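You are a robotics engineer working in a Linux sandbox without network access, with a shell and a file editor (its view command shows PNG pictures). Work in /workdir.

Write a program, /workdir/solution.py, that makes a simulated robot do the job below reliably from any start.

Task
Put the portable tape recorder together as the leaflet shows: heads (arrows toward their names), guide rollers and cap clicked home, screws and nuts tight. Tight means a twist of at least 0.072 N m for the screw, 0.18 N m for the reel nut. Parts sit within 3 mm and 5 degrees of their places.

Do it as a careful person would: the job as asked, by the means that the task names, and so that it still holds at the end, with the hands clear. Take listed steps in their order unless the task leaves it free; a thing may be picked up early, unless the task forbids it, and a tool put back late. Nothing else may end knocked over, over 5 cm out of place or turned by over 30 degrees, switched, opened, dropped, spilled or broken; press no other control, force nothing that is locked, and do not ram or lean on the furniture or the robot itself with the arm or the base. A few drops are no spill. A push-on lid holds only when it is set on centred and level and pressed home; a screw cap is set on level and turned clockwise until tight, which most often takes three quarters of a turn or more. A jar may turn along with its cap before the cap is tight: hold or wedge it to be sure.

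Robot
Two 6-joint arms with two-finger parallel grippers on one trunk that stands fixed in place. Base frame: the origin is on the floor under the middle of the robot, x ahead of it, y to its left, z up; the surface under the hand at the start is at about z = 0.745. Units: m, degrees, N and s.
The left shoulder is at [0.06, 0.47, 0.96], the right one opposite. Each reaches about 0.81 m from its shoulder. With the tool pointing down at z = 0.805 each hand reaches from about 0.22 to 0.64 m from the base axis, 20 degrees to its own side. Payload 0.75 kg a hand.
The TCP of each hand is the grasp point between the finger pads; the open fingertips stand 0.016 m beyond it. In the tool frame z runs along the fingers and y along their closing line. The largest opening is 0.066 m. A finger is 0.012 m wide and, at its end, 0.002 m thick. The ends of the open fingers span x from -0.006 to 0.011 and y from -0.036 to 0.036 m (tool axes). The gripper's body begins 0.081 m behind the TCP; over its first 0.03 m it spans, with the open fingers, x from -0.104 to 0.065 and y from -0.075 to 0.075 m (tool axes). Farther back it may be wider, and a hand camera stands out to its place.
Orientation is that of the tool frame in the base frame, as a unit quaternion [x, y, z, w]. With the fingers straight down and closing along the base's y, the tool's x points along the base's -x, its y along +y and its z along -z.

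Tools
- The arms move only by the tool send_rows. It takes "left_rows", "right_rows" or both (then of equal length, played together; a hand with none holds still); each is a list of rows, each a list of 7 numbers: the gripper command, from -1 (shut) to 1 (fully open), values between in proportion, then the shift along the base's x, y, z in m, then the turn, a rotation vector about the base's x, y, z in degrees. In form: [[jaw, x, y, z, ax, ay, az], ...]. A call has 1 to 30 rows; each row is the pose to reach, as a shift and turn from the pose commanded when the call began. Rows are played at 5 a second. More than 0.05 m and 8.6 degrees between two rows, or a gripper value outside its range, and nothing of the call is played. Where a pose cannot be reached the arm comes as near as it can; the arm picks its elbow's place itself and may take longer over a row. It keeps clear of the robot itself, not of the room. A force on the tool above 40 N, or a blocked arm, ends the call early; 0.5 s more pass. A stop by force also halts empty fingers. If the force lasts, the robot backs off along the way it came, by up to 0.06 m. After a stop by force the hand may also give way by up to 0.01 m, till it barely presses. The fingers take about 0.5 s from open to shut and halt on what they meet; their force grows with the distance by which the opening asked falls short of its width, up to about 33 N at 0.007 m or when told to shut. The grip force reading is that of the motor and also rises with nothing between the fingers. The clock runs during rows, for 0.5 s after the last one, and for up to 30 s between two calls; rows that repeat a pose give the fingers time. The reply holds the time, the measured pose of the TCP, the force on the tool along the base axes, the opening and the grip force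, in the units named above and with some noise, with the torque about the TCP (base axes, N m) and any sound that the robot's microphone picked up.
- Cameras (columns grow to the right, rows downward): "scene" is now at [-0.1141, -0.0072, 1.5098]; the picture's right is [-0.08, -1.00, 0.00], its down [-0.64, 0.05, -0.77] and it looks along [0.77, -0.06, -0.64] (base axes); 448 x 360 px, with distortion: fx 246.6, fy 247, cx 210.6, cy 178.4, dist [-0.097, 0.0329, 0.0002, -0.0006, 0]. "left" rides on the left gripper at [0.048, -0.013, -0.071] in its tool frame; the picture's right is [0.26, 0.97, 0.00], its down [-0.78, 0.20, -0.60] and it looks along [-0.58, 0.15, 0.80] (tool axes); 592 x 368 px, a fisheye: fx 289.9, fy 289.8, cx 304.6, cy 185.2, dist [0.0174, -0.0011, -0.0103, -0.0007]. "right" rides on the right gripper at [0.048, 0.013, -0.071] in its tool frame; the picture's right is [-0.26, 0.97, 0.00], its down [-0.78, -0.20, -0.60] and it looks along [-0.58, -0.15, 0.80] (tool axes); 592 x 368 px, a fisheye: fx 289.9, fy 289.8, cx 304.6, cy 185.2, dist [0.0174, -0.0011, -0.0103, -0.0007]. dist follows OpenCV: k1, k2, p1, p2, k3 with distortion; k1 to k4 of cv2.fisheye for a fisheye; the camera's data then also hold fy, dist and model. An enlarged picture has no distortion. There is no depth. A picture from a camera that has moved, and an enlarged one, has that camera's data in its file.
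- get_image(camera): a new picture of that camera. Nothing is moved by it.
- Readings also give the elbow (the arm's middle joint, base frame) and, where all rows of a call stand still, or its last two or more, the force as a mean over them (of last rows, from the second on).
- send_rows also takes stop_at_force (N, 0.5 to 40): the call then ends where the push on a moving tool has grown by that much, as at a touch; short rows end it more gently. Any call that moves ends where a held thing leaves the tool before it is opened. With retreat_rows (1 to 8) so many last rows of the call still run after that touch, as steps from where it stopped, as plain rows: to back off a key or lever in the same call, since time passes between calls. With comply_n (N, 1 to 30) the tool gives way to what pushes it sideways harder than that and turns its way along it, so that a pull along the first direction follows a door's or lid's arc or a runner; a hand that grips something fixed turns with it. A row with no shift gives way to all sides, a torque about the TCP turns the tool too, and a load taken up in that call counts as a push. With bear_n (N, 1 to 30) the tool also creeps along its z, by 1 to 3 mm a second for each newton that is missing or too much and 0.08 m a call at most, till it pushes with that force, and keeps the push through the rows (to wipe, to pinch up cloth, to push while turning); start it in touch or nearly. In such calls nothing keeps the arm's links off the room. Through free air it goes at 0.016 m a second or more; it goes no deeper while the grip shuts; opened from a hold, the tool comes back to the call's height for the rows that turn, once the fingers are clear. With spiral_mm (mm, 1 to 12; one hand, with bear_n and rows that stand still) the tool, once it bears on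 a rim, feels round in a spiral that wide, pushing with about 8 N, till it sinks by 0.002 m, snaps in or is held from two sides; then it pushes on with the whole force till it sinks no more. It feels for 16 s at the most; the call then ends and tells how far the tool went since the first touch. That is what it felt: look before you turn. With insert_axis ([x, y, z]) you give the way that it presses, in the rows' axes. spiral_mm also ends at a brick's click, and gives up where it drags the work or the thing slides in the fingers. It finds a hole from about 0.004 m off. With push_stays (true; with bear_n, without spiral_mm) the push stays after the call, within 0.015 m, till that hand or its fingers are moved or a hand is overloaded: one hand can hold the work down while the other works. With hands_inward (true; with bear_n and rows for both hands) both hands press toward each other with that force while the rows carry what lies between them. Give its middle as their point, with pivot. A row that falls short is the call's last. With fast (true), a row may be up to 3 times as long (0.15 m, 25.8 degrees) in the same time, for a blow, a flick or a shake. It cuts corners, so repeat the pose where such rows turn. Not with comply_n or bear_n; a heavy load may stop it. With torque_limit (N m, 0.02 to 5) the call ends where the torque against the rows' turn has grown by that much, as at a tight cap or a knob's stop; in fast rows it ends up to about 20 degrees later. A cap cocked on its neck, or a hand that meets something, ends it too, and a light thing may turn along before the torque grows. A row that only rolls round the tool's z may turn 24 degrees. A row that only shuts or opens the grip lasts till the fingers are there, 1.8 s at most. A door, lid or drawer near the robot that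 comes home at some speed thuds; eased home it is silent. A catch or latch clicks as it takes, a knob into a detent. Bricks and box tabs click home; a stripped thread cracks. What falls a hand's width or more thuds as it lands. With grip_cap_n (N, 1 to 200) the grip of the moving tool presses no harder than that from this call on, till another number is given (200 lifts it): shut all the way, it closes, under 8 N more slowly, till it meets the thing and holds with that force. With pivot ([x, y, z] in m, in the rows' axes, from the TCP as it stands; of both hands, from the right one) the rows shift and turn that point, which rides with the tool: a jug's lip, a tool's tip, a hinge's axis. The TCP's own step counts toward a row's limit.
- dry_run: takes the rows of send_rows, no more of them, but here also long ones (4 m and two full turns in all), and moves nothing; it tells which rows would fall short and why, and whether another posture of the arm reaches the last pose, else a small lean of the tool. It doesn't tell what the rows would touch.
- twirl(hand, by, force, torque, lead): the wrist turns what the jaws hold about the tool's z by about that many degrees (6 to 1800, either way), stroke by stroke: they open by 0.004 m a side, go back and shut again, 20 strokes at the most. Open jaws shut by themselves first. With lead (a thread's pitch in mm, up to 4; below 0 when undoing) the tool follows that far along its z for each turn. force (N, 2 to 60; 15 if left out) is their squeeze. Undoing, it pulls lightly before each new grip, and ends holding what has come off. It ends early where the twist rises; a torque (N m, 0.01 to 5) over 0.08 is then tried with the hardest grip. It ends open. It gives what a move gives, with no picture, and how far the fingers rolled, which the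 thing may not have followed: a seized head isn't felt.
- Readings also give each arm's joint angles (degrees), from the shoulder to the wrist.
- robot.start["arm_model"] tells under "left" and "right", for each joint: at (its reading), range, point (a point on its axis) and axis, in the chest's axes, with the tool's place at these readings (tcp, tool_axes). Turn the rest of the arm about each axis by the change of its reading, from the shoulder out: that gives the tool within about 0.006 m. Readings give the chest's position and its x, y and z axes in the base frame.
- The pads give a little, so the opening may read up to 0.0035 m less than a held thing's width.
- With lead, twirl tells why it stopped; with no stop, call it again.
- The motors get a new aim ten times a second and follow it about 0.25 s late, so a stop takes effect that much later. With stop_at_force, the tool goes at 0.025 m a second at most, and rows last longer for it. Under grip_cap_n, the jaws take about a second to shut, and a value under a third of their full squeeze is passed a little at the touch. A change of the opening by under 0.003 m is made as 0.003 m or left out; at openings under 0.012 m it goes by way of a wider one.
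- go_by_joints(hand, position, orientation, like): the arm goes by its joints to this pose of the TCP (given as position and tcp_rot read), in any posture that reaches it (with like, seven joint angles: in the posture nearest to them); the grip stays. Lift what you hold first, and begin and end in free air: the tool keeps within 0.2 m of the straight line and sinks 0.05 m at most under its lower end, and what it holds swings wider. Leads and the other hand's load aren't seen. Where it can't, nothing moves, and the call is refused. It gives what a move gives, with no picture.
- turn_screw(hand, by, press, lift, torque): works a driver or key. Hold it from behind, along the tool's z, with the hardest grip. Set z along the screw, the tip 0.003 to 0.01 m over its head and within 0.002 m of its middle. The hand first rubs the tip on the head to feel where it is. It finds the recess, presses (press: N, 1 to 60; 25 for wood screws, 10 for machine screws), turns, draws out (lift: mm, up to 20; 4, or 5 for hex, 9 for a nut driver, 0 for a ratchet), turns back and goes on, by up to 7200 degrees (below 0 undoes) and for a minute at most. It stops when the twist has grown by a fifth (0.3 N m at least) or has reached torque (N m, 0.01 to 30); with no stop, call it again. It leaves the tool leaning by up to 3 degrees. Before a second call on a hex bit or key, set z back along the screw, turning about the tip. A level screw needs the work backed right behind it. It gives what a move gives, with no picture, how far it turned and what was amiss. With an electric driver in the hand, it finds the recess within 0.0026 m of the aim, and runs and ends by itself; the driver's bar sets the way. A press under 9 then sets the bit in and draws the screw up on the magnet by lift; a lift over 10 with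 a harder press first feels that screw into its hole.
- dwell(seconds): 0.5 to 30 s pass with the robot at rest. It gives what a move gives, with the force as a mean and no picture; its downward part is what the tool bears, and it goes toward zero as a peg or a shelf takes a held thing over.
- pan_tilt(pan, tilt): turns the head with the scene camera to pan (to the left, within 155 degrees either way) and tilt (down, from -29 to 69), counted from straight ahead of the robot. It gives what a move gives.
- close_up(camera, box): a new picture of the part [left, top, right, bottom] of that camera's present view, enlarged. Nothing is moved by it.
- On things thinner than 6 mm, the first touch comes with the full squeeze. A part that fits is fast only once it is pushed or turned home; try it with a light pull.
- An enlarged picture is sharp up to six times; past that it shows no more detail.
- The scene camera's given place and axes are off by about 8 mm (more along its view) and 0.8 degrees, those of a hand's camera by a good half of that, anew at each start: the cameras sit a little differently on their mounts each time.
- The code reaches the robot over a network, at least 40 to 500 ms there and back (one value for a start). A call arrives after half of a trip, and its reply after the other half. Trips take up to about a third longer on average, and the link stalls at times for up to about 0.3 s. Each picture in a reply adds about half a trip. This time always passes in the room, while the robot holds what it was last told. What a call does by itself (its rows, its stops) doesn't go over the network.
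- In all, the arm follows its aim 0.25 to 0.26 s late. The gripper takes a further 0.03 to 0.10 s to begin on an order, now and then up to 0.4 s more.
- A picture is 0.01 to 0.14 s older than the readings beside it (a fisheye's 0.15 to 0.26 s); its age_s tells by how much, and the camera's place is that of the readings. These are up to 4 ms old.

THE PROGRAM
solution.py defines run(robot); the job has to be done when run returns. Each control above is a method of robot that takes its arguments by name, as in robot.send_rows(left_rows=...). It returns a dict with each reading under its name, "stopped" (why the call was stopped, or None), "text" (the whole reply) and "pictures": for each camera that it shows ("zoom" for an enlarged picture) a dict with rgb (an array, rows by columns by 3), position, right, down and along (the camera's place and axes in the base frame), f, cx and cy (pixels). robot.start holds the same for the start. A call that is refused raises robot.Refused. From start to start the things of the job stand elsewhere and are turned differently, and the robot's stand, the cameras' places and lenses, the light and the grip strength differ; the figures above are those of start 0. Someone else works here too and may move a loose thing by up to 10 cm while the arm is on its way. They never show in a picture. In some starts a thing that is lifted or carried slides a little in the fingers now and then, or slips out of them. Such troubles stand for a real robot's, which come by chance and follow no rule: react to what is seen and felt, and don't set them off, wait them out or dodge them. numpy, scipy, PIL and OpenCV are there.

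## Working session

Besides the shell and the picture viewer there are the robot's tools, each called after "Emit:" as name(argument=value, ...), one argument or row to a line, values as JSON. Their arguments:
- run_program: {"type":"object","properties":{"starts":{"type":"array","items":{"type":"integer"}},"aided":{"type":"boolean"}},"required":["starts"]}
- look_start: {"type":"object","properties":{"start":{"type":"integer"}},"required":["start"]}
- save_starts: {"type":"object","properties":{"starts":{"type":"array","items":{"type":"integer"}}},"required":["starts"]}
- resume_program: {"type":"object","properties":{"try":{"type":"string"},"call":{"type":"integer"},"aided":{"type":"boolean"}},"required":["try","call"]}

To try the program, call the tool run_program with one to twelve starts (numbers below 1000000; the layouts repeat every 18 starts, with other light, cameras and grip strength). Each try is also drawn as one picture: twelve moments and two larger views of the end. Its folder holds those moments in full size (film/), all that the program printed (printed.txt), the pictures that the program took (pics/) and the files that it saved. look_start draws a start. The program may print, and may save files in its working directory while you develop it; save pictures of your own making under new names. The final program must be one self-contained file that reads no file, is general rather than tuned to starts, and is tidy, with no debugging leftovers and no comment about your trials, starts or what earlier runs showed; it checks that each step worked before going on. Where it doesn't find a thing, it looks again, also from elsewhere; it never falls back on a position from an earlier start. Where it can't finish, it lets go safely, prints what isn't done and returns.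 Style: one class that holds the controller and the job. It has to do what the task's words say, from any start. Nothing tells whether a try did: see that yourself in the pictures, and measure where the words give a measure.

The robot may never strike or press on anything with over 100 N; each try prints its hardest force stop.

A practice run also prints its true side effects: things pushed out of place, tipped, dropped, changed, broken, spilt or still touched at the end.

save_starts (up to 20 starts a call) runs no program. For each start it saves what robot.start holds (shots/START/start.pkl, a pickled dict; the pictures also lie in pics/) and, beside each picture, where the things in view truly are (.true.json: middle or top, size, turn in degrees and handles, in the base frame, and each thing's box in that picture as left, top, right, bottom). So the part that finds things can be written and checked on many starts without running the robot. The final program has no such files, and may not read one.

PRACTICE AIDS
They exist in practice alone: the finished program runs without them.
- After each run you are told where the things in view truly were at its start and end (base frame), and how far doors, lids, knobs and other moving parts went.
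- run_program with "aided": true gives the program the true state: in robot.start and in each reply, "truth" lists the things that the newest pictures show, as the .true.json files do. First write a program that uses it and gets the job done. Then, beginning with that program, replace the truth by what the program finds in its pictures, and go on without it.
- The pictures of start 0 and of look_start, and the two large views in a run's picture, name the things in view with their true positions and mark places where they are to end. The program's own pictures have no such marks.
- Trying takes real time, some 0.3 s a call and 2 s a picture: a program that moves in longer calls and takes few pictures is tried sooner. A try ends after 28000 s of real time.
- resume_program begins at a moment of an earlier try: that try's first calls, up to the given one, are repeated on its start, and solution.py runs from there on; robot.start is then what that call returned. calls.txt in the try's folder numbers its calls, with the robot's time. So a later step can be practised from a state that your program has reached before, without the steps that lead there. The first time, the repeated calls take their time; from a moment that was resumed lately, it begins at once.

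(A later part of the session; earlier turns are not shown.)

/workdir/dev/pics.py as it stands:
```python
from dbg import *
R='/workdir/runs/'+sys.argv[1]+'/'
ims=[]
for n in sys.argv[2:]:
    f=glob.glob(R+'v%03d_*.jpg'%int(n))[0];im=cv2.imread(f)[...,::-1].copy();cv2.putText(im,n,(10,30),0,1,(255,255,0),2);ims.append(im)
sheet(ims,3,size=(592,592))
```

View /workdir/dev/m277.png

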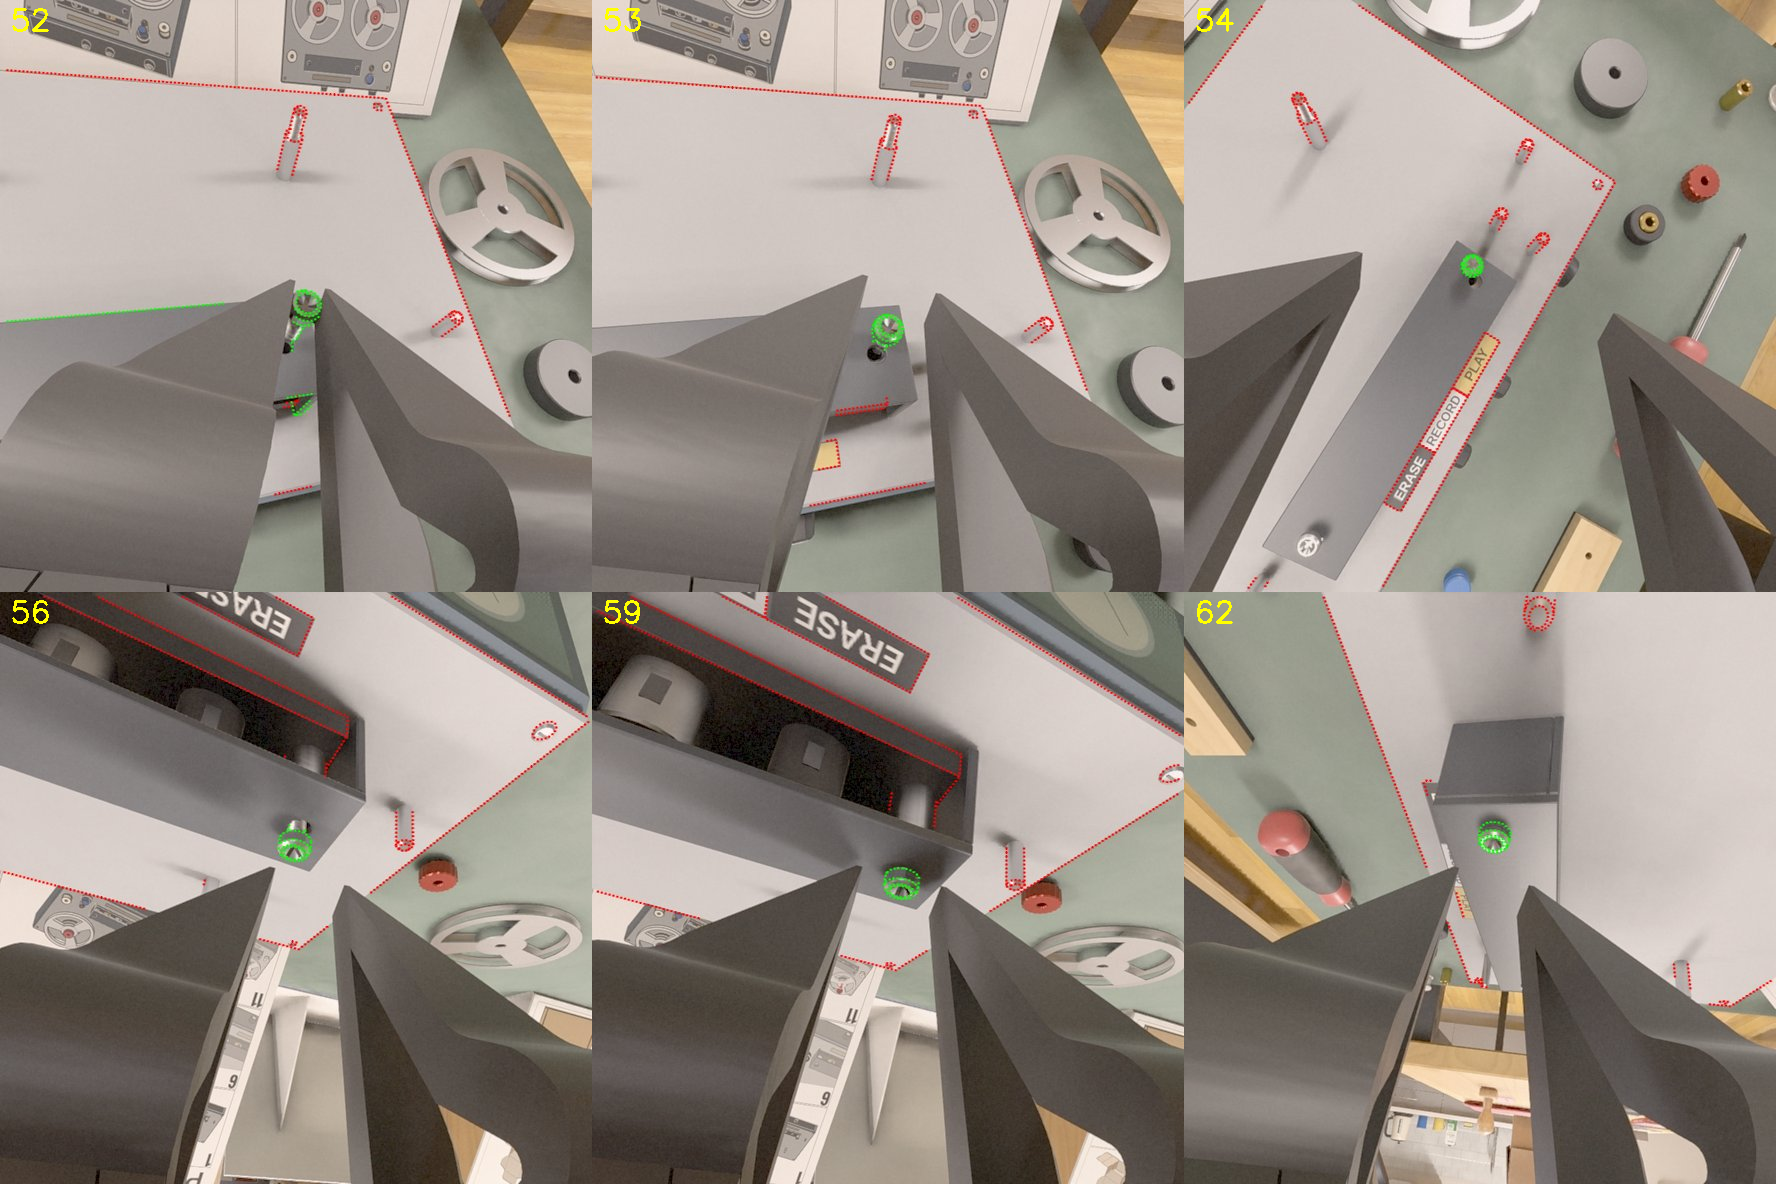

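```bash
cd /workdir/dev; grep -v "##" ../runs/037_start286/log.txt | awk '/===== screw 5/{f=1} f' | grep -vE "creep|settle" | head -190 | cut -c1-170
```

```text
   611 ===== screw 5 insert
   611 state at call 493
   611 TAKE screw right lean -50 cost 2.25 rise 0.0 last True end [ 455.7 -114.7  833.2] 130 0 tilts 31 50 cpu 56.73
   626 look right -> v053
   626   rest screw True 0.7 0.65 moved [ 0.35 -0.98 -0.6 ] at [ 311.1 -282.2  748. ] tilt 81.04
   628 look right -> v054
   634   grip 0 -> 7.7 32.9
   641 look right -> v055
   641   held 0.90 grip at [ 4.8  0.2 13.8] slid [-0.69  0.19  0.09] [ 0.4 -0.6  0.8] gap 7.7
   641   rec True 0.86 78 [-0.1  0.2  0.1  0.1  0.   0. ]
   641   MEASURE head cover True 0.87 [0.8 0.2 0.7] yaw -0.04 tilt 0.26 truth []
   646 look right -> v056
   646   held 0.89 grip at [ 4.7  0.2 13.8] slid [-0.06  0.02  0.06] [ 0.  -0.1  0.1] gap 7.7
   646   rec True 0.87 72 [-0.   0.1 -0.1  0.1  0.   0. ]
   646   MEASURE head cover True 0.87 [0.8 0.2 0.3] yaw -0.06 tilt 0.38 truth []
   648     ease [ 0.6  1.2 21.3] 0.1 miss [1.  0.2 0.9] F [-0.  0.  2.]
   649     ease [ 0.8 -0.2 19.7] 0.3 miss [-0.2 -0.1 -1.2] F [0. 1. 1.]
   650     ease [ 0.7 -0.8 18.6] 0.5 miss [-0.6  0.1  0.2] F [-2. -1.  1.]
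   650     ease [ 1.  -0.8 17.8] 0.5 miss [-0.8 -0.3 -0.4] F [-4. -2.  1.]
   651     ease [ 1.  -0.7 17.8] 0.4 miss [-0.7 -0.3  0.4] F [-3. -2.  3.]
   652     ease [ 1.  -0.7 17.8] 0.4 miss [-0.7 -0.3  0.4] F [-3. -2.  2.]
   653     ease [ 0.2  0.6 17.7] 0.4 miss [0.6 0.5 0.3] F [-2.  0.  2.]
   654     ease [-0.   0.7 17.7] 0.5 miss [0.7 0.7 0.6] F [-2. -0.  3.]
   655     ease [-0.   0.8 17.7] 0.5 miss [0.8 0.7 0.4] F [-1.  0.  3.]
   655     ease [ 0.1  0.8 17.7] 0.4 miss [0.8 0.6 0.4] F [2. 1. 4.]
   656     ease [ 0.1  0.8 17.7] 0.4 miss [-0.1  0.6  0.6] F [1. 1. 4.]
   657     ease [ 0.2  0.8 17.7] 0.4 miss [-0.1  0.5  0.9] F [-1.  1.  6.]
   658     ease [ 0.3  0.6 17.7] 0.4 miss [ 0.2 -0.4  0. ] F [-0.  0.  4.]
   659     ease [ 0.3  0.7 17.7] 0.4 miss [ 1.2 -0.4  0.3] F [4. 2. 5.]
   660     ease [ 0.8  0.2 17.9] 0.5 miss [ 1.1 -0.1  0.5] F [3. 2. 2.]
   660     ease [ 0.9  0.2 17.9] 0.5 miss [ 1.1 -0.2  0.4] F [4. 1. 6.]
   661     ease [ 1.4 -0.4 17.7] 0.6 miss [ 0.   0.1 -0.2] F [3. 2. 3.]
   662     ease [ 1.4 -0.4 17.7] 0.6 miss [ 0.  -0.1  1.3] F [1. 0. 4.]
   663     ease [ 1.5 -0.6 17.8] 0.7 miss [-1.1 -0.   0.5] F [-3. -1.  6.]
   664     ease [ 1.2 -0.  17.6] 0.6 miss [-1.6 -0.6 -0.2] F [3. 1. 7.]
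   664     ease [ 0.5  0.7 17.7] 0.9 miss [-0.4 -1.   0.1] F [ 3. -0.  8.]
   665     ease [ 0.4  0.9 17.7] 0.9 miss [ 0.9 -1.3 -0. ] F [-0. -2.  7.]
   666     ease [ 0.3  1.  17.7] 0.9 miss [ 2.1 -0.8  0. ] F [4. 0. 8.]
   667     ease [ 0.4  1.  17.7] 0.9 miss [ 2.6  0.3 -0. ] F [ 2. -1.  7.]
   668     ease [ 1.1 -0.7 17.7] 0.6 miss [0.4 0.7 0. ] F [5. 3. 7.]
   668     ease [ 1.2 -0.7 17.7] 0.5 miss [-0.7  1.1  0. ] F [-0. -1.  7.]
   669     ease [ 1.2 -0.9 17.7] 0.1 miss [-2.   0.6 -0. ] F [-4. -2.  7.]
   669   EASE False 17.68 rest 5 clear 17.5
   672 look right -> v057
   672   held 0.86 grip at [ 4.9  0.2 13.9] slid [ 0.13 -0.01  0.06] [0.6 2.7 0.6] gap 7.7
   672   rec True 0.88 81 [-0.  -0.2 -0.1 -0.  -0.   0. ]
   672   MEASURE head cover True 0.87 [ 0.3 -0.   0.5] yaw -0.46 tilt 0.37 truth []
   676 look right -> v058
   676   held 0.90 grip at [ 4.8  0.2 13.9] slid [-0.02  0.01  0.04] [0.  0.2 0.1] gap 7.7
   676   rec True 0.88 76 [-0.1  0.  -0.   0.   0.   0. ]
   676   MEASURE head cover True 0.77 [0.3 0.  0.6] yaw -0.46 tilt 0.32 truth []
   678     ease [-0.7 -1.2 18.8] 0.1 miss [-0.4  1.  -0.5] F [1. 1. 1.]
   679     ease [-0.6 -2.  18.1] 0.2 miss [-1.5  0.9 -0.3] F [ 3. -0.  6.]
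   680     ease [-0.6 -2.1 18.1] 0.4 miss [-2.5  0.9  0. ] F [-4. -1.  2.]
   681     ease [-0.8 -1.7 18.1] 0.3 miss [-2.1  1.   0.3] F [-1.  0.  6.]
   682     ease [-0.8 -1.3 18.1] 0.3 miss [-1.3  0.3 -0. ] F [-4. -1.  5.]
   682     ease [-0.9 -1.  18.1] 0.2 miss [-0.1  0.4  0.2] F [-4. -1.  5.]
   683     ease [-0.9 -1.  18.1] 0.3 miss [0.4 1.2 0. ] F [0. 1. 4.]
   684     ease [-0.9 -0.9 18. ] 0.3 miss [-0.   2.   0.3] F [1. 2. 5.]
   685     ease [-0.8 -0.8 18. ] 0.3 miss [-0.8  1.9 -0. ] F [5. 4. 5.]
   686     ease [ 3.6  2.4 17. ] 0.2 miss [ 1.3 -3.3 -1. ] F [-3. -0.  2.]
   687     ease [ 3.1  4.2 16.1] 0.5 miss [ 3.1 -2.8 -0.5] F [2. 1. 1.]
   688     ease [ 3.3  1.6 14.5] 0.1 miss [ 0.5 -3.  -1.2] F [-5. -3.  2.]
   688     ease [ 1.3  0.7 14.2] 0.3 miss [-0.9 -1.3  0.1] F [-6. -3.  0.]
   689     ease [ 0.8  2.  13.9] 0.3 miss [ 0.4 -0.8  0.1] F [-1. -3.  2.]
   690     ease [ 0.8  2.  13.8] 0.3 miss [ 0.4 -0.8  0.3] F [-2. -4.  3.]
   691     ease [ 0.8  1.9 13.7] 0.4 miss [ 0.3 -0.8  0.3] F [-1. -4.  4.]
   692     ease [ 0.9  1.9 13.7] 0.4 miss [ 0.8 -2.   0.4] F [-3. -5.  3.]
   693     ease [ 0.4  2.1 13.8] 0.3 miss [ 1.  -1.5  0.4] F [-0. -4.  4.]
   694     ease [-2.2  1.5 13.7] 0.4 miss [0.3 1.1 0.3] F [ 0. -2.  5.]
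   694     ease [-2.9  1.1 13.7] 0.6 miss [1.1 1.3 0. ] F [ 1. -0.  3.]
   695     ease [-2.6 -0.7 12.6] 0.2 miss [-0.7  1.  -0.8] F [-4. -3.  1.]
   696     ease [-2.5 -0.4 10.8] 0.1 miss [-0.4  0.9 -1.3] F [ 0. -2.  2.]
   697     ease [-1.9 -0.7  9.1] 0.3 miss [-0.7  0.3  0.9] F [-4. -2.  1.]
   698     ease [-1.7 -0.5  7.8] 0.3 miss [-0.5  0.1  1.3] F [-4. -4.  3.]
   698     ease [-1.8 -0.2  7.7] 0.4 miss [-0.2  0.2  0.9] F [ 1. -3.  7.]
   698   EASE True 7.73 rest 5 clear 17.5
   700   grip 18 -> 18.5 0.0
   702 look right -> v059
   702   rec True 0.88 87 [ 0.4  0.2  0.3  0.  -0.  -0. ]
   702   MEASURE screw True 0.72 [0.1 0.1 7.1] yaw -0.06 tilt 0.54 truth []
   702 ===== screw 4 finish
   702 state at call 581
   702 STROKE left -120 cost 2.12 tilt 30.09
   713 look left -> v060
   713   rec True 0.81 251 [-0.2  0.3  0.5 -0.7 -0.1  0.2]
   713   MEASURE screw True 0.73 [-0.  -0.3 -4. ] yaw -0.11 tilt 1.09 truth []
   726   grip 0 -> 0.0 25.5
   726 MISHAP screw: the screw is not between the fingers
   726    in ['run', 'advance', 'tighten', 'clasp', 'check_grip']
   727   grip 10.0 -> 9.1 0.0
   733 overview [1917  690] -> v061
   733   spot 0.7 [516.3 -68.5 817.6] -89.47
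   733   things 0.74 block:1.51 emeel:1.47 emeel:1.45 reble:1.44 reble:1.44 scver:1.21 guler:1.40 guler:1.38 piler:1.34 renut:1.37 rocap:1.32 renut:1.23 caeve:1.17
   733 SURVEY 19 rec [516.3 -69.5 814.2] -90.07 err [ 0.2  0.  -0.  -1.  -0.3 -3.9] [-0.8 -0.3  0.3  1.6  0.  -1. ] [ 0.5 -3.  -0.3  0.1 -0.1 -0.5] cpu 65.42 MB 421
   733 ===== screw 4 finish
   733 state at call 616
   733 STROKE left -120 cost 2.15 tilt 30.07
   746 look left -> v062
   746   rec True 0.85 258 [ 0.2 -0.5  1.2  0.2 -0.3 -0.2]
   746   MEASURE screw True 0.61 [ 0.4  0.2 -3.6] yaw 0.07 tilt 2.01 truth []
   754   grip 0 -> 0.0 25.9
   754 MISHAP screw: the screw is not between the fingers
   754    in ['run', 'advance', 'tighten', 'clasp', 'check_grip']
   755   grip 10.0 -> 9.8 0.0
   761 overview [1917  690] -> v063
   761   spot 0.69 [516.3 -68.5 817.6] -89.46
   761   things 0.74 block:1.51 emeel:1.47 emeel:1.45 reble:1.44 reble:1.44 scver:1.21 guler:1.39 guler:1.38 piler:1.35 renut:1.37 rocap:1.31 renut:1.24 caeve:1.19
   761 SURVEY 19 rec [516.2 -69.4 814.1] -90.11 err [ 0.3  0.1 -0.1 -1.  -0.3 -3.8] [-0.7 -0.3  0.3  1.6  0.  -0.9] [ 0.5 -3.1 -0.4  0.1 -0.1 -0.6] cpu 74.5 MB 421
   761 ===== screw 4 finish
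   761 state at call 642
   761 STROKE left -120 cost 2.15 tilt 30.06
   777 look left -> v064
   777   rec True 0.80 259 [-0.1 -0.3  0.2 -0.  -0.1  0. ]
   777   MEASURE screw True 0.8 [-0.  -0.  -4.5] yaw -0.03 tilt 0.4 truth []
   792   grip 0 -> 0.0 25.2
   792 MISHAP screw: the screw is not between the fingers
   792    in ['run', 'advance', 'tighten', 'clasp', 'check_grip']
   793   grip 10.0 -> 9.6 0.0
   799 overview [1917  690] -> v065
   799   spot 0.7 [516.3 -68.5 817.6] -89.48
   799   things 0.74 block:1.51 emeel:1.47 emeel:1.45 reble:1.45 reble:1.44 scver:1.21 guler:1.39 guler:1.39 piler:1.35 renut:1.38 rocap:1.31 renut:1.24 caeve:1.17
   799 SURVEY 19 rec [516.1 -69.4 814.1] -90.12 err [ 0.3  0.1 -0.1 -1.  -0.3 -3.8] [-0.7 -0.3  0.3  1.6  0.  -0.9] [ 0.4 -3.1 -0.4  0.1 -0.1 -0.6] cpu 81.59 MB 421
   799 ===== screw 4 finish
   799 state at call 677
   799 STROKE left -120 cost 2.14 tilt 30.06
   813 look left -> v066
   813   rec True 0.82 260 [ 0.3 -0.2  0.2  0.  -0.1 -0.1]
   813   MEASURE screw True 0.51 [ 0.3  0.2 -2.7] yaw -0.08 tilt 1.78 truth []
   829   grip 0 -> 0.0 23.2
   829 MISHAP screw: the screw is not between the fingers
   829    in ['run', 'advance', 'tighten', 'clasp', 'check_grip']
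   830   grip 10.0 -> 9.8 0.1
   836 overview [1917  690] -> v067
   836   spot 0.7 [516.3 -68.5 817.7] -89.48
   836   things 0.74 block:1.51 emeel:1.47 emeel:1.45 reble:1.44 reble:1.44 scver:1.21 guler:1.39 guler:1.38 piler:1.35 renut:1.38 rocap:1.30 renut:1.24 caeve:1.18
   836 SURVEY 19 rec [516.  -69.4 814.1] -90.13 err [ 0.3  0.1 -0.1 -1.  -0.3 -3.8] [-0.7 -0.3  0.3  1.6  0.  -0.9] [ 0.4 -3.2 -0.4  0.1 -0.1 -0.6] cpu 89.6 MB 421
   836 ===== screw 4 finish
   836 state at call 713
   836 STROKE left -120 cost 2.14 tilt 30.06
   851 look left -> v068
   851   rec True 0.82 261 [ 0.  -0.   0.1  0.  -0.  -0. ]
   851   MEASURE screw True 0.5 [ 0.3  0.2 -1.5] yaw -0.05 tilt 1.97 truth []
   865   grip 0 -> 0.0 25.0
   865 MISHAP screw: the screw is not between the fingers
   865    in ['run', 'advance', 'tighten', 'clasp', 'check_grip']
   865 ENOUGH
   865 END 4 done; mishaps 6 cpu 90.34 MB 421
```

```bash
cd /workdir/dev; grep -v "##" ../runs/037_start286/log.txt | awk '/===== screw 4 insert/{f=1} /===== screw 5/{f=0} f' | grep -vE "creep|settle" | tail -45 | cut -c1-150; python3 pics.py 037_start286 51 52 57 59 60 64; grep -E "EASE|MEASURE screw" ../runs/03[157]*/log.txt | awk -F: '{k=$1} /EASE/{e=$2; n=1; next} n==1{print substr(k,9,12), e, $2; n=0}' | awk '{print $1,$4,$5,$8,"|",$13,$14,$15,$16,$17,$18,$19,$20,$21,$22,$23}' | grep -E " 5 \|" | cut -c1-100
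```

```text
   549 ===== screw 4 insert
   549 state at call 425
   549 TAKE screw right lean -60 cost 1.32 rise 0.0 last True end [455.8  13.6 832.9] 0 0 tilts 21 60 cpu 48.41
   554 look right -> v047
   554   rest screw True 0.77 0.7 moved [ 0.3 -1.5  0.1] at [339.   13.1 748.9] tilt 81.02
   558 look right -> v048
   570   second 0.76 [-0.1 -0.3 -0.  -0.7  0.   0.1]
   571   grip 0 -> 7.7 32.6
   578 look right -> v049
   578   held 0.86 grip at [ 3.4  0.1 14.7] slid [1.3 0.1 1.2] [-0.6  1.7 -0.7] gap 7.4
   578   rec True 0.81 135 [ 0.7 -0.  -0.3  0.1 -0.1 -0.1]
   578   MEASURE head cover True 0.85 [ 0.9 -0.7  1.1] yaw -0.36 tilt 0.31 truth []
   581 look right -> v050
   581   held 0.78 grip at [ 3.5  0.2 14.8] slid [0.02 0.09 0.07] [-0.2  0.4 -0.2] gap 7.4
   581   rec True 0.77 157 [ 0.2  0.1  0.1  0.1 -0.  -0. ]
   581   MEASURE head cover True 0.87 [ 1.5 -1.4  2.5] yaw -0.07 tilt 0.4 truth []
   592     ease [ 1.2 -1.4 17.6] 0.7 miss [-0.2 -0.2  0.6] F [-2. -5.  1.]
   593     ease [ 1.  -1.2 17.4] 0.2 miss [0.2 0.2 1.2] F [-2. -4.  1.]
   594     ease [ 0.5 -1.2 16. ] 0.1 miss [-0.   0.5 -0.1] F [-1. -3.  1.]
   594     ease [ 0.7 -0.9 15.3] 0.3 miss [0.2 0.4 0.2] F [-1. -4.  1.]
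   595     ease [ 0.6 -0.9 15.2] 0.3 miss [-0.9 -0.6  0.3] F [-2. -4.  2.]
   596     ease [ 0.3 -0.8 13. ] 0.3 miss [-0.8 -0.3 -1.8] F [-3. -7.  2.]
   597     ease [ 0.1  0.3 13.5] 0.9 miss [ 0.3 -0.1  0.9] F [-2. -5.  2.]
   599   !! stopped in row 1 (right hand): the held thing left the tool; the commanded pose is now the measured one ['nudge', 'g', 'ease', 'g', 'inser
   599 MISHAP screw: stopped in row 1 (right hand): the held thing left the tool; the commanded pose is now the measured one
   599    in ['run', 'advance', 'insert', 'ease', 'nudge']
   600   grip 10.0 -> 10.1 0.1
   606 look right -> v051
   606   rec True 0.88 252 [ 0.5 -0.4 -0.3 -0.1 -0.2  0. ]
   606   MEASURE screw True 0.49 [0.3 0.  4.7] yaw 0.07 tilt 1.65 truth []
   611 overview [1917  690] -> v052
   611   spot 0.69 [516.4 -68.5 817.6] -89.46
   611   things 0.74 block:1.51 emeel:1.47 emeel:1.45 reble:1.44 reble:1.43 scver:1.21 guler:1.40 guler:1.39 piler:1.35 renut:1.37 rocap:1.30 screw:1.
   611 SURVEY 19 rec [515.7 -68.8 814.2] -90.02 err [ 0.3 -0.1  0.1 -1.  -0.2 -4. ] [-0.7 -0.3  0.3  1.6  0.  -1. ] [-0.2 -3.5 -0.3  0.1 -0.1 -0.5] cp
```

View /workdir/dev/m.png

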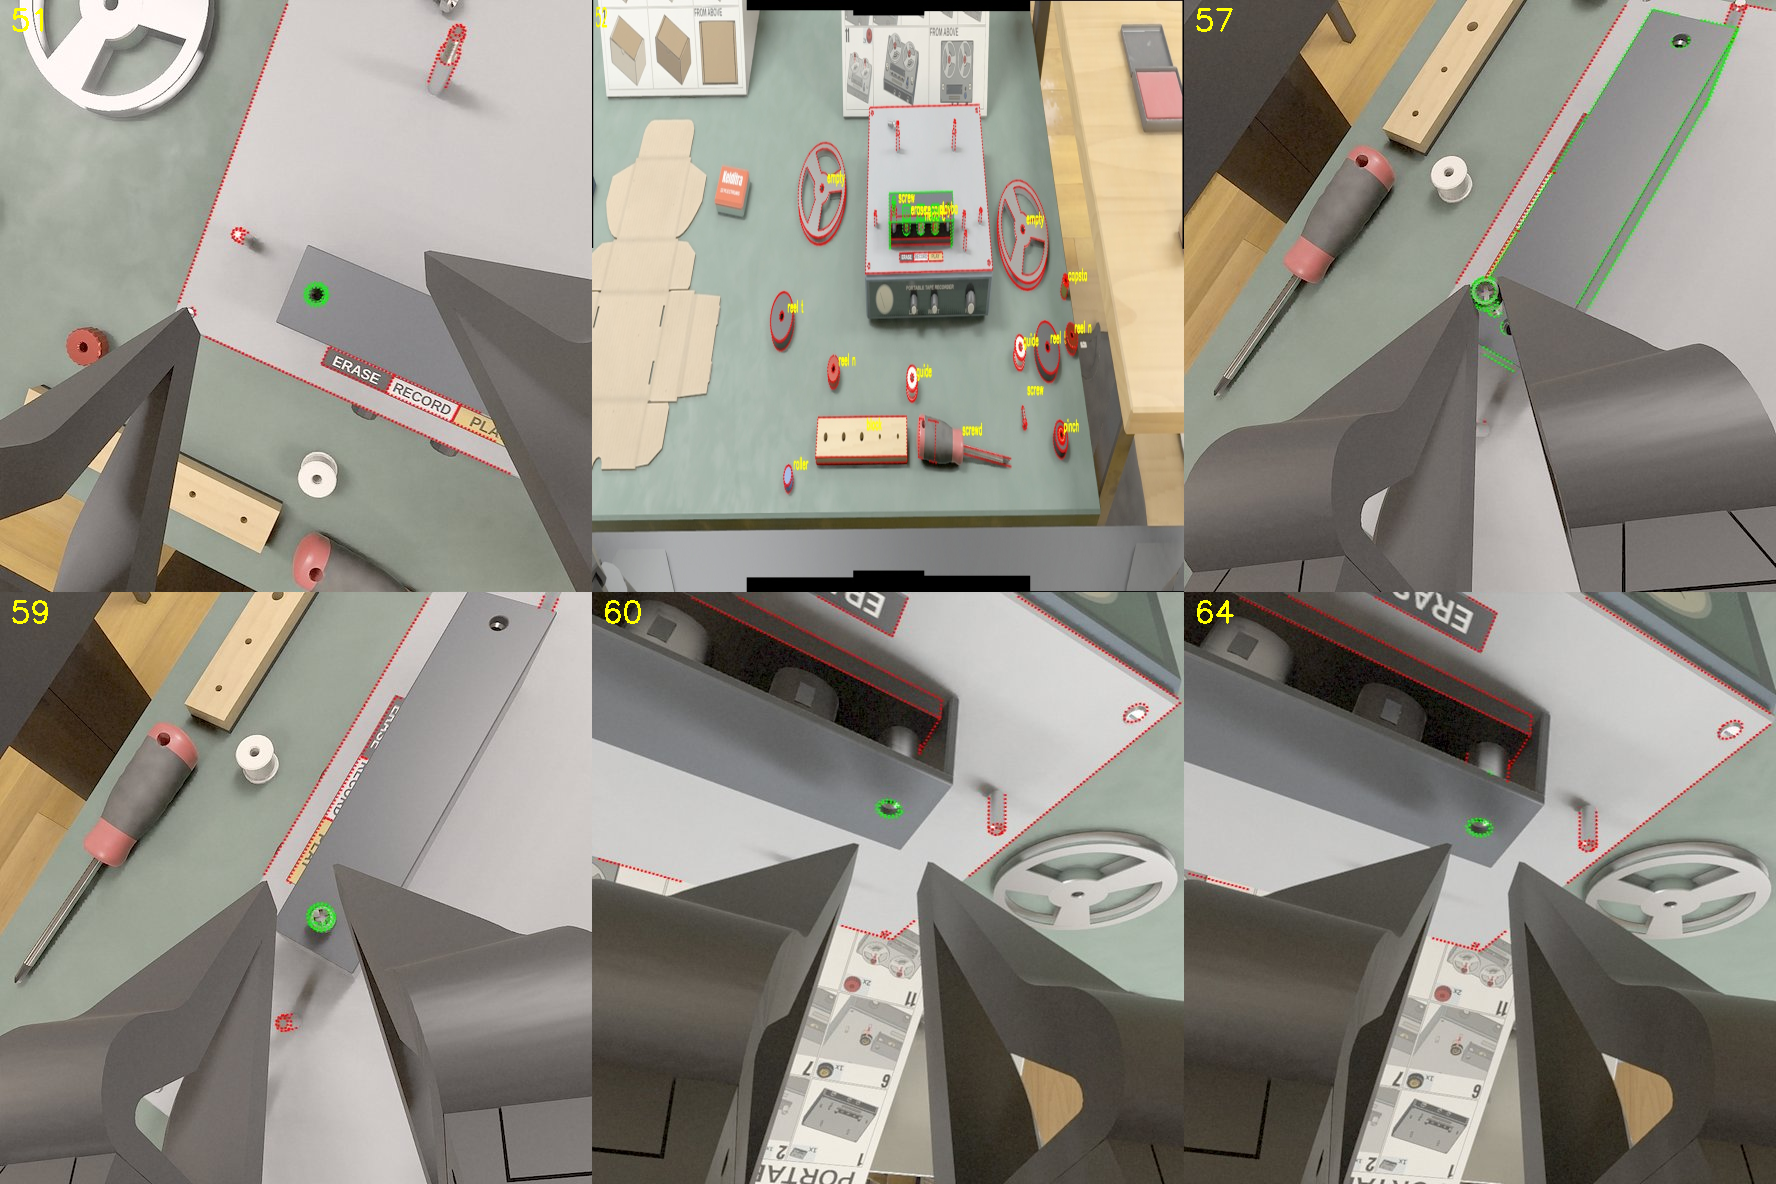

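```bash
cd /workdir/dev; for f in ../runs/03[157]*/log.txt; do awk -v r=${f:8:12} '/=====/{scr=($3=="screw"&&$5=="insert")} scr&&/EASE/{e=$3" "$4;n=1;next} scr&&/MISHAP/{print r,substr($0,1,90)} n==1&&/MEASURE screw/{$1="";print r,e,"|",$0;n=0}' $f; done | sed 's/MEASURE screw//; s/truth.*//' | cut -c1-110
```

```text
031_start194    692 MISHAP screw: the screw is not between the fingers
031_start197    678 MISHAP screw: the screw does not show on its place
031_start197    849 MISHAP screw: the screw is not where it was
031_start197    857 MISHAP screw: a place to look from is out of reach
031_start197    857 MISHAP screw: a place to look from is out of reach
035_start237 True 5.91 |   True 0.73 [-0.1 -0.2 4.9] yaw -0.04 tilt 1.5 
035_start237    532 MISHAP screw: the screw is not where it was
035_start237    575 MISHAP screw: the screw is not where it was
035_start237    611 MISHAP screw: the screw is not where it was
035_start237    647 MISHAP screw: the screw is not where it was
035_start237 True 5.62 |   True 0.77 [0.2 0. 4.9] yaw -0.52 tilt 0.97 
035_start238 True 5.79 |   True 0.84 [-0.2 0. 5. ] yaw 0.03 tilt 1.14 
035_start238 True 5.11 |   True 0.88 [0.2 0. 3.7] yaw 0.04 tilt 0.98 
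035_start239 True 6.46 |   True 0.71 [-0.2 -0. 3.3] yaw 0.55 tilt 0.72 
035_start239 True 6.46 |   True 0.75 [-0. -0.2 5.6] yaw -0.09 tilt 1.24 
035_start240 True 6.37 |   True 0.86 [ 0.1 -0.1 5.1] yaw -0.08 tilt 0.81 
035_start240 True 5.92 |   True 0.69 [-0.1 -0. 6.1] yaw 0.18 tilt 0.93 
035_start241 True 5.95 |   True 0.84 [-0. -0.1 4.8] yaw 0.21 tilt 0.68 
035_start241 True 6.17 |   True 0.79 [-0.1 -0.1 5.6] yaw 0.17 tilt 1.25 
035_start242 True 5.5 |   True 0.73 [-0.2 0.1 4.8] yaw 0.29 tilt 1.03 
035_start242 True 5.97 |   True 0.81 [-0.1 -0.2 5.4] yaw 0.25 tilt 0.61 
035_start244 True 4.47 |   True 0.79 [0.2 0.2 4.4] yaw -0.05 tilt 1.35 
035_start244 True 5.88 |   True 0.81 [-0.2 0.1 4.7] yaw 0.27 tilt 1.29 
035_start245 True 8.18 |   True 0.73 [-0.1 0.3 6.8] yaw 0.26 tilt 1.75 
035_start245 True 6.7 |   True 0.72 [-0.1 0.1 7. ] yaw 0.11 tilt 0.2 
035_start247 True 6.09 |   True 0.82 [-0.2 0. 4.5] yaw -0.25 tilt 1.2 
035_start247 True 6.47 |   True 0.8 [ 0.1 -0.2 5.4] yaw 0.48 tilt 1.05 
035_start248    633 MISHAP screw: stopped in row 23 (left hand): the held thing left the tool; the comm
035_start248 True 6.45 |   True 0.76 [-0.3 -0. 4.4] yaw 0.02 tilt 1.72 
035_start248 True 5.0 |   True 0.88 [0.2 0. 4.2] yaw 0.1 tilt 0.76 
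035_start249 True 5.77 |   True 0.7 [0. 0.3 5.7] yaw -0.5 tilt 1.73 
035_start249 True 5.58 |   True 0.77 [ 0.1 -0.1 5.7] yaw -0.13 tilt 0.94 
035_start251    744 MISHAP screw: the screw does not go onto its place
035_start251 True 6.19 |   True 0.82 [-0.2 0. 4.5] yaw 0.04 tilt 1.23 
035_start251 True 5.34 |   True 0.71 [-0. -0.1 4.8] yaw -0.26 tilt 0.9 
037_start270 True 6.06 |   True 0.89 [-0.3 -0. 4.6] yaw -0.07 tilt 1.38 
037_start270 True 5.3 |   True 0.81 [0.1 0.1 4.7] yaw -0.16 tilt 0.97 
037_start271 True 5.98 |   True 0.92 [-0. -0.2 5.3] yaw -0.34 tilt 0.72 
037_start271 True 5.93 |   True 0.96 [0.1 0.1 4.8] yaw -0.23 tilt 0.92 
037_start272 True 6.06 |   True 0.67 [-0.1 0.1 4.7] yaw 0.02 tilt 0.79 
037_start272 True 6.38 |   True 0.78 [-0. 0.1 6.3] yaw 0.04 tilt 0.26 
037_start273 True 6.43 |   True 0.8 [-0. -0.2 5.1] yaw 0.08 tilt 1.1 
037_start273 True 5.48 |   True 0.73 [0.2 0. 5. ] yaw 0.17 tilt 1.04 
037_start276 True 5.8 |   True 0.83 [ 0. -0.1 5.1] yaw 0.3 tilt 0.4 
037_start276 True 6.16 |   True 0.83 [0.2 0. 4.7] yaw 0.2 tilt 1.16 
037_start277 True 5.67 |   True 0.81 [-0. -0.1 4.9] yaw -0.11 tilt 0.51 
037_start277 True 6.4 |   True 0.75 [ 0.5 0.3 10.4] yaw 0.13 tilt 2.15 
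037_start277    569 MISHAP screw: the screw stands on the rim of its hole
037_start277    881 MISHAP screw: a place to look from is out of reach
037_start277    908 MISHAP screw: the screw is not where it was
037_start277    960 MISHAP screw: the screw is not where it was
037_start277   1010 MISHAP screw: the screw is not where it was
037_start280 True 6.19 |   True 0.82 [-0.1 0.1 4.7] yaw -0.05 tilt 0.84 
037_start280 True 5.07 |   True 0.86 [-0.1 -0.2 4.2] yaw -0.03 tilt 0.59 
037_start282 True 6.53 |   True 0.89 [0.2 0. 5.2] yaw -0.04 tilt 1.08 
037_start282 True 6.25 |   True 0.71 [-0. 0.1 5.7] yaw -0.25 tilt 0.24 
037_start284 True 6.81 |   True 0.82 [-0. -0.2 5.7] yaw -0.05 tilt 0.8 
037_start284 True 6.19 |   True 0.9 [0.2 0.1 4.6] yaw -0.32 tilt 1.23 
037_start286    599 MISHAP screw: stopped in row 1 (right hand): the held thing left the tool; the comm
037_start286 True 7.73 |   True 0.72 [0.1 0.1 7.1] yaw -0.06 tilt 0.54 
```

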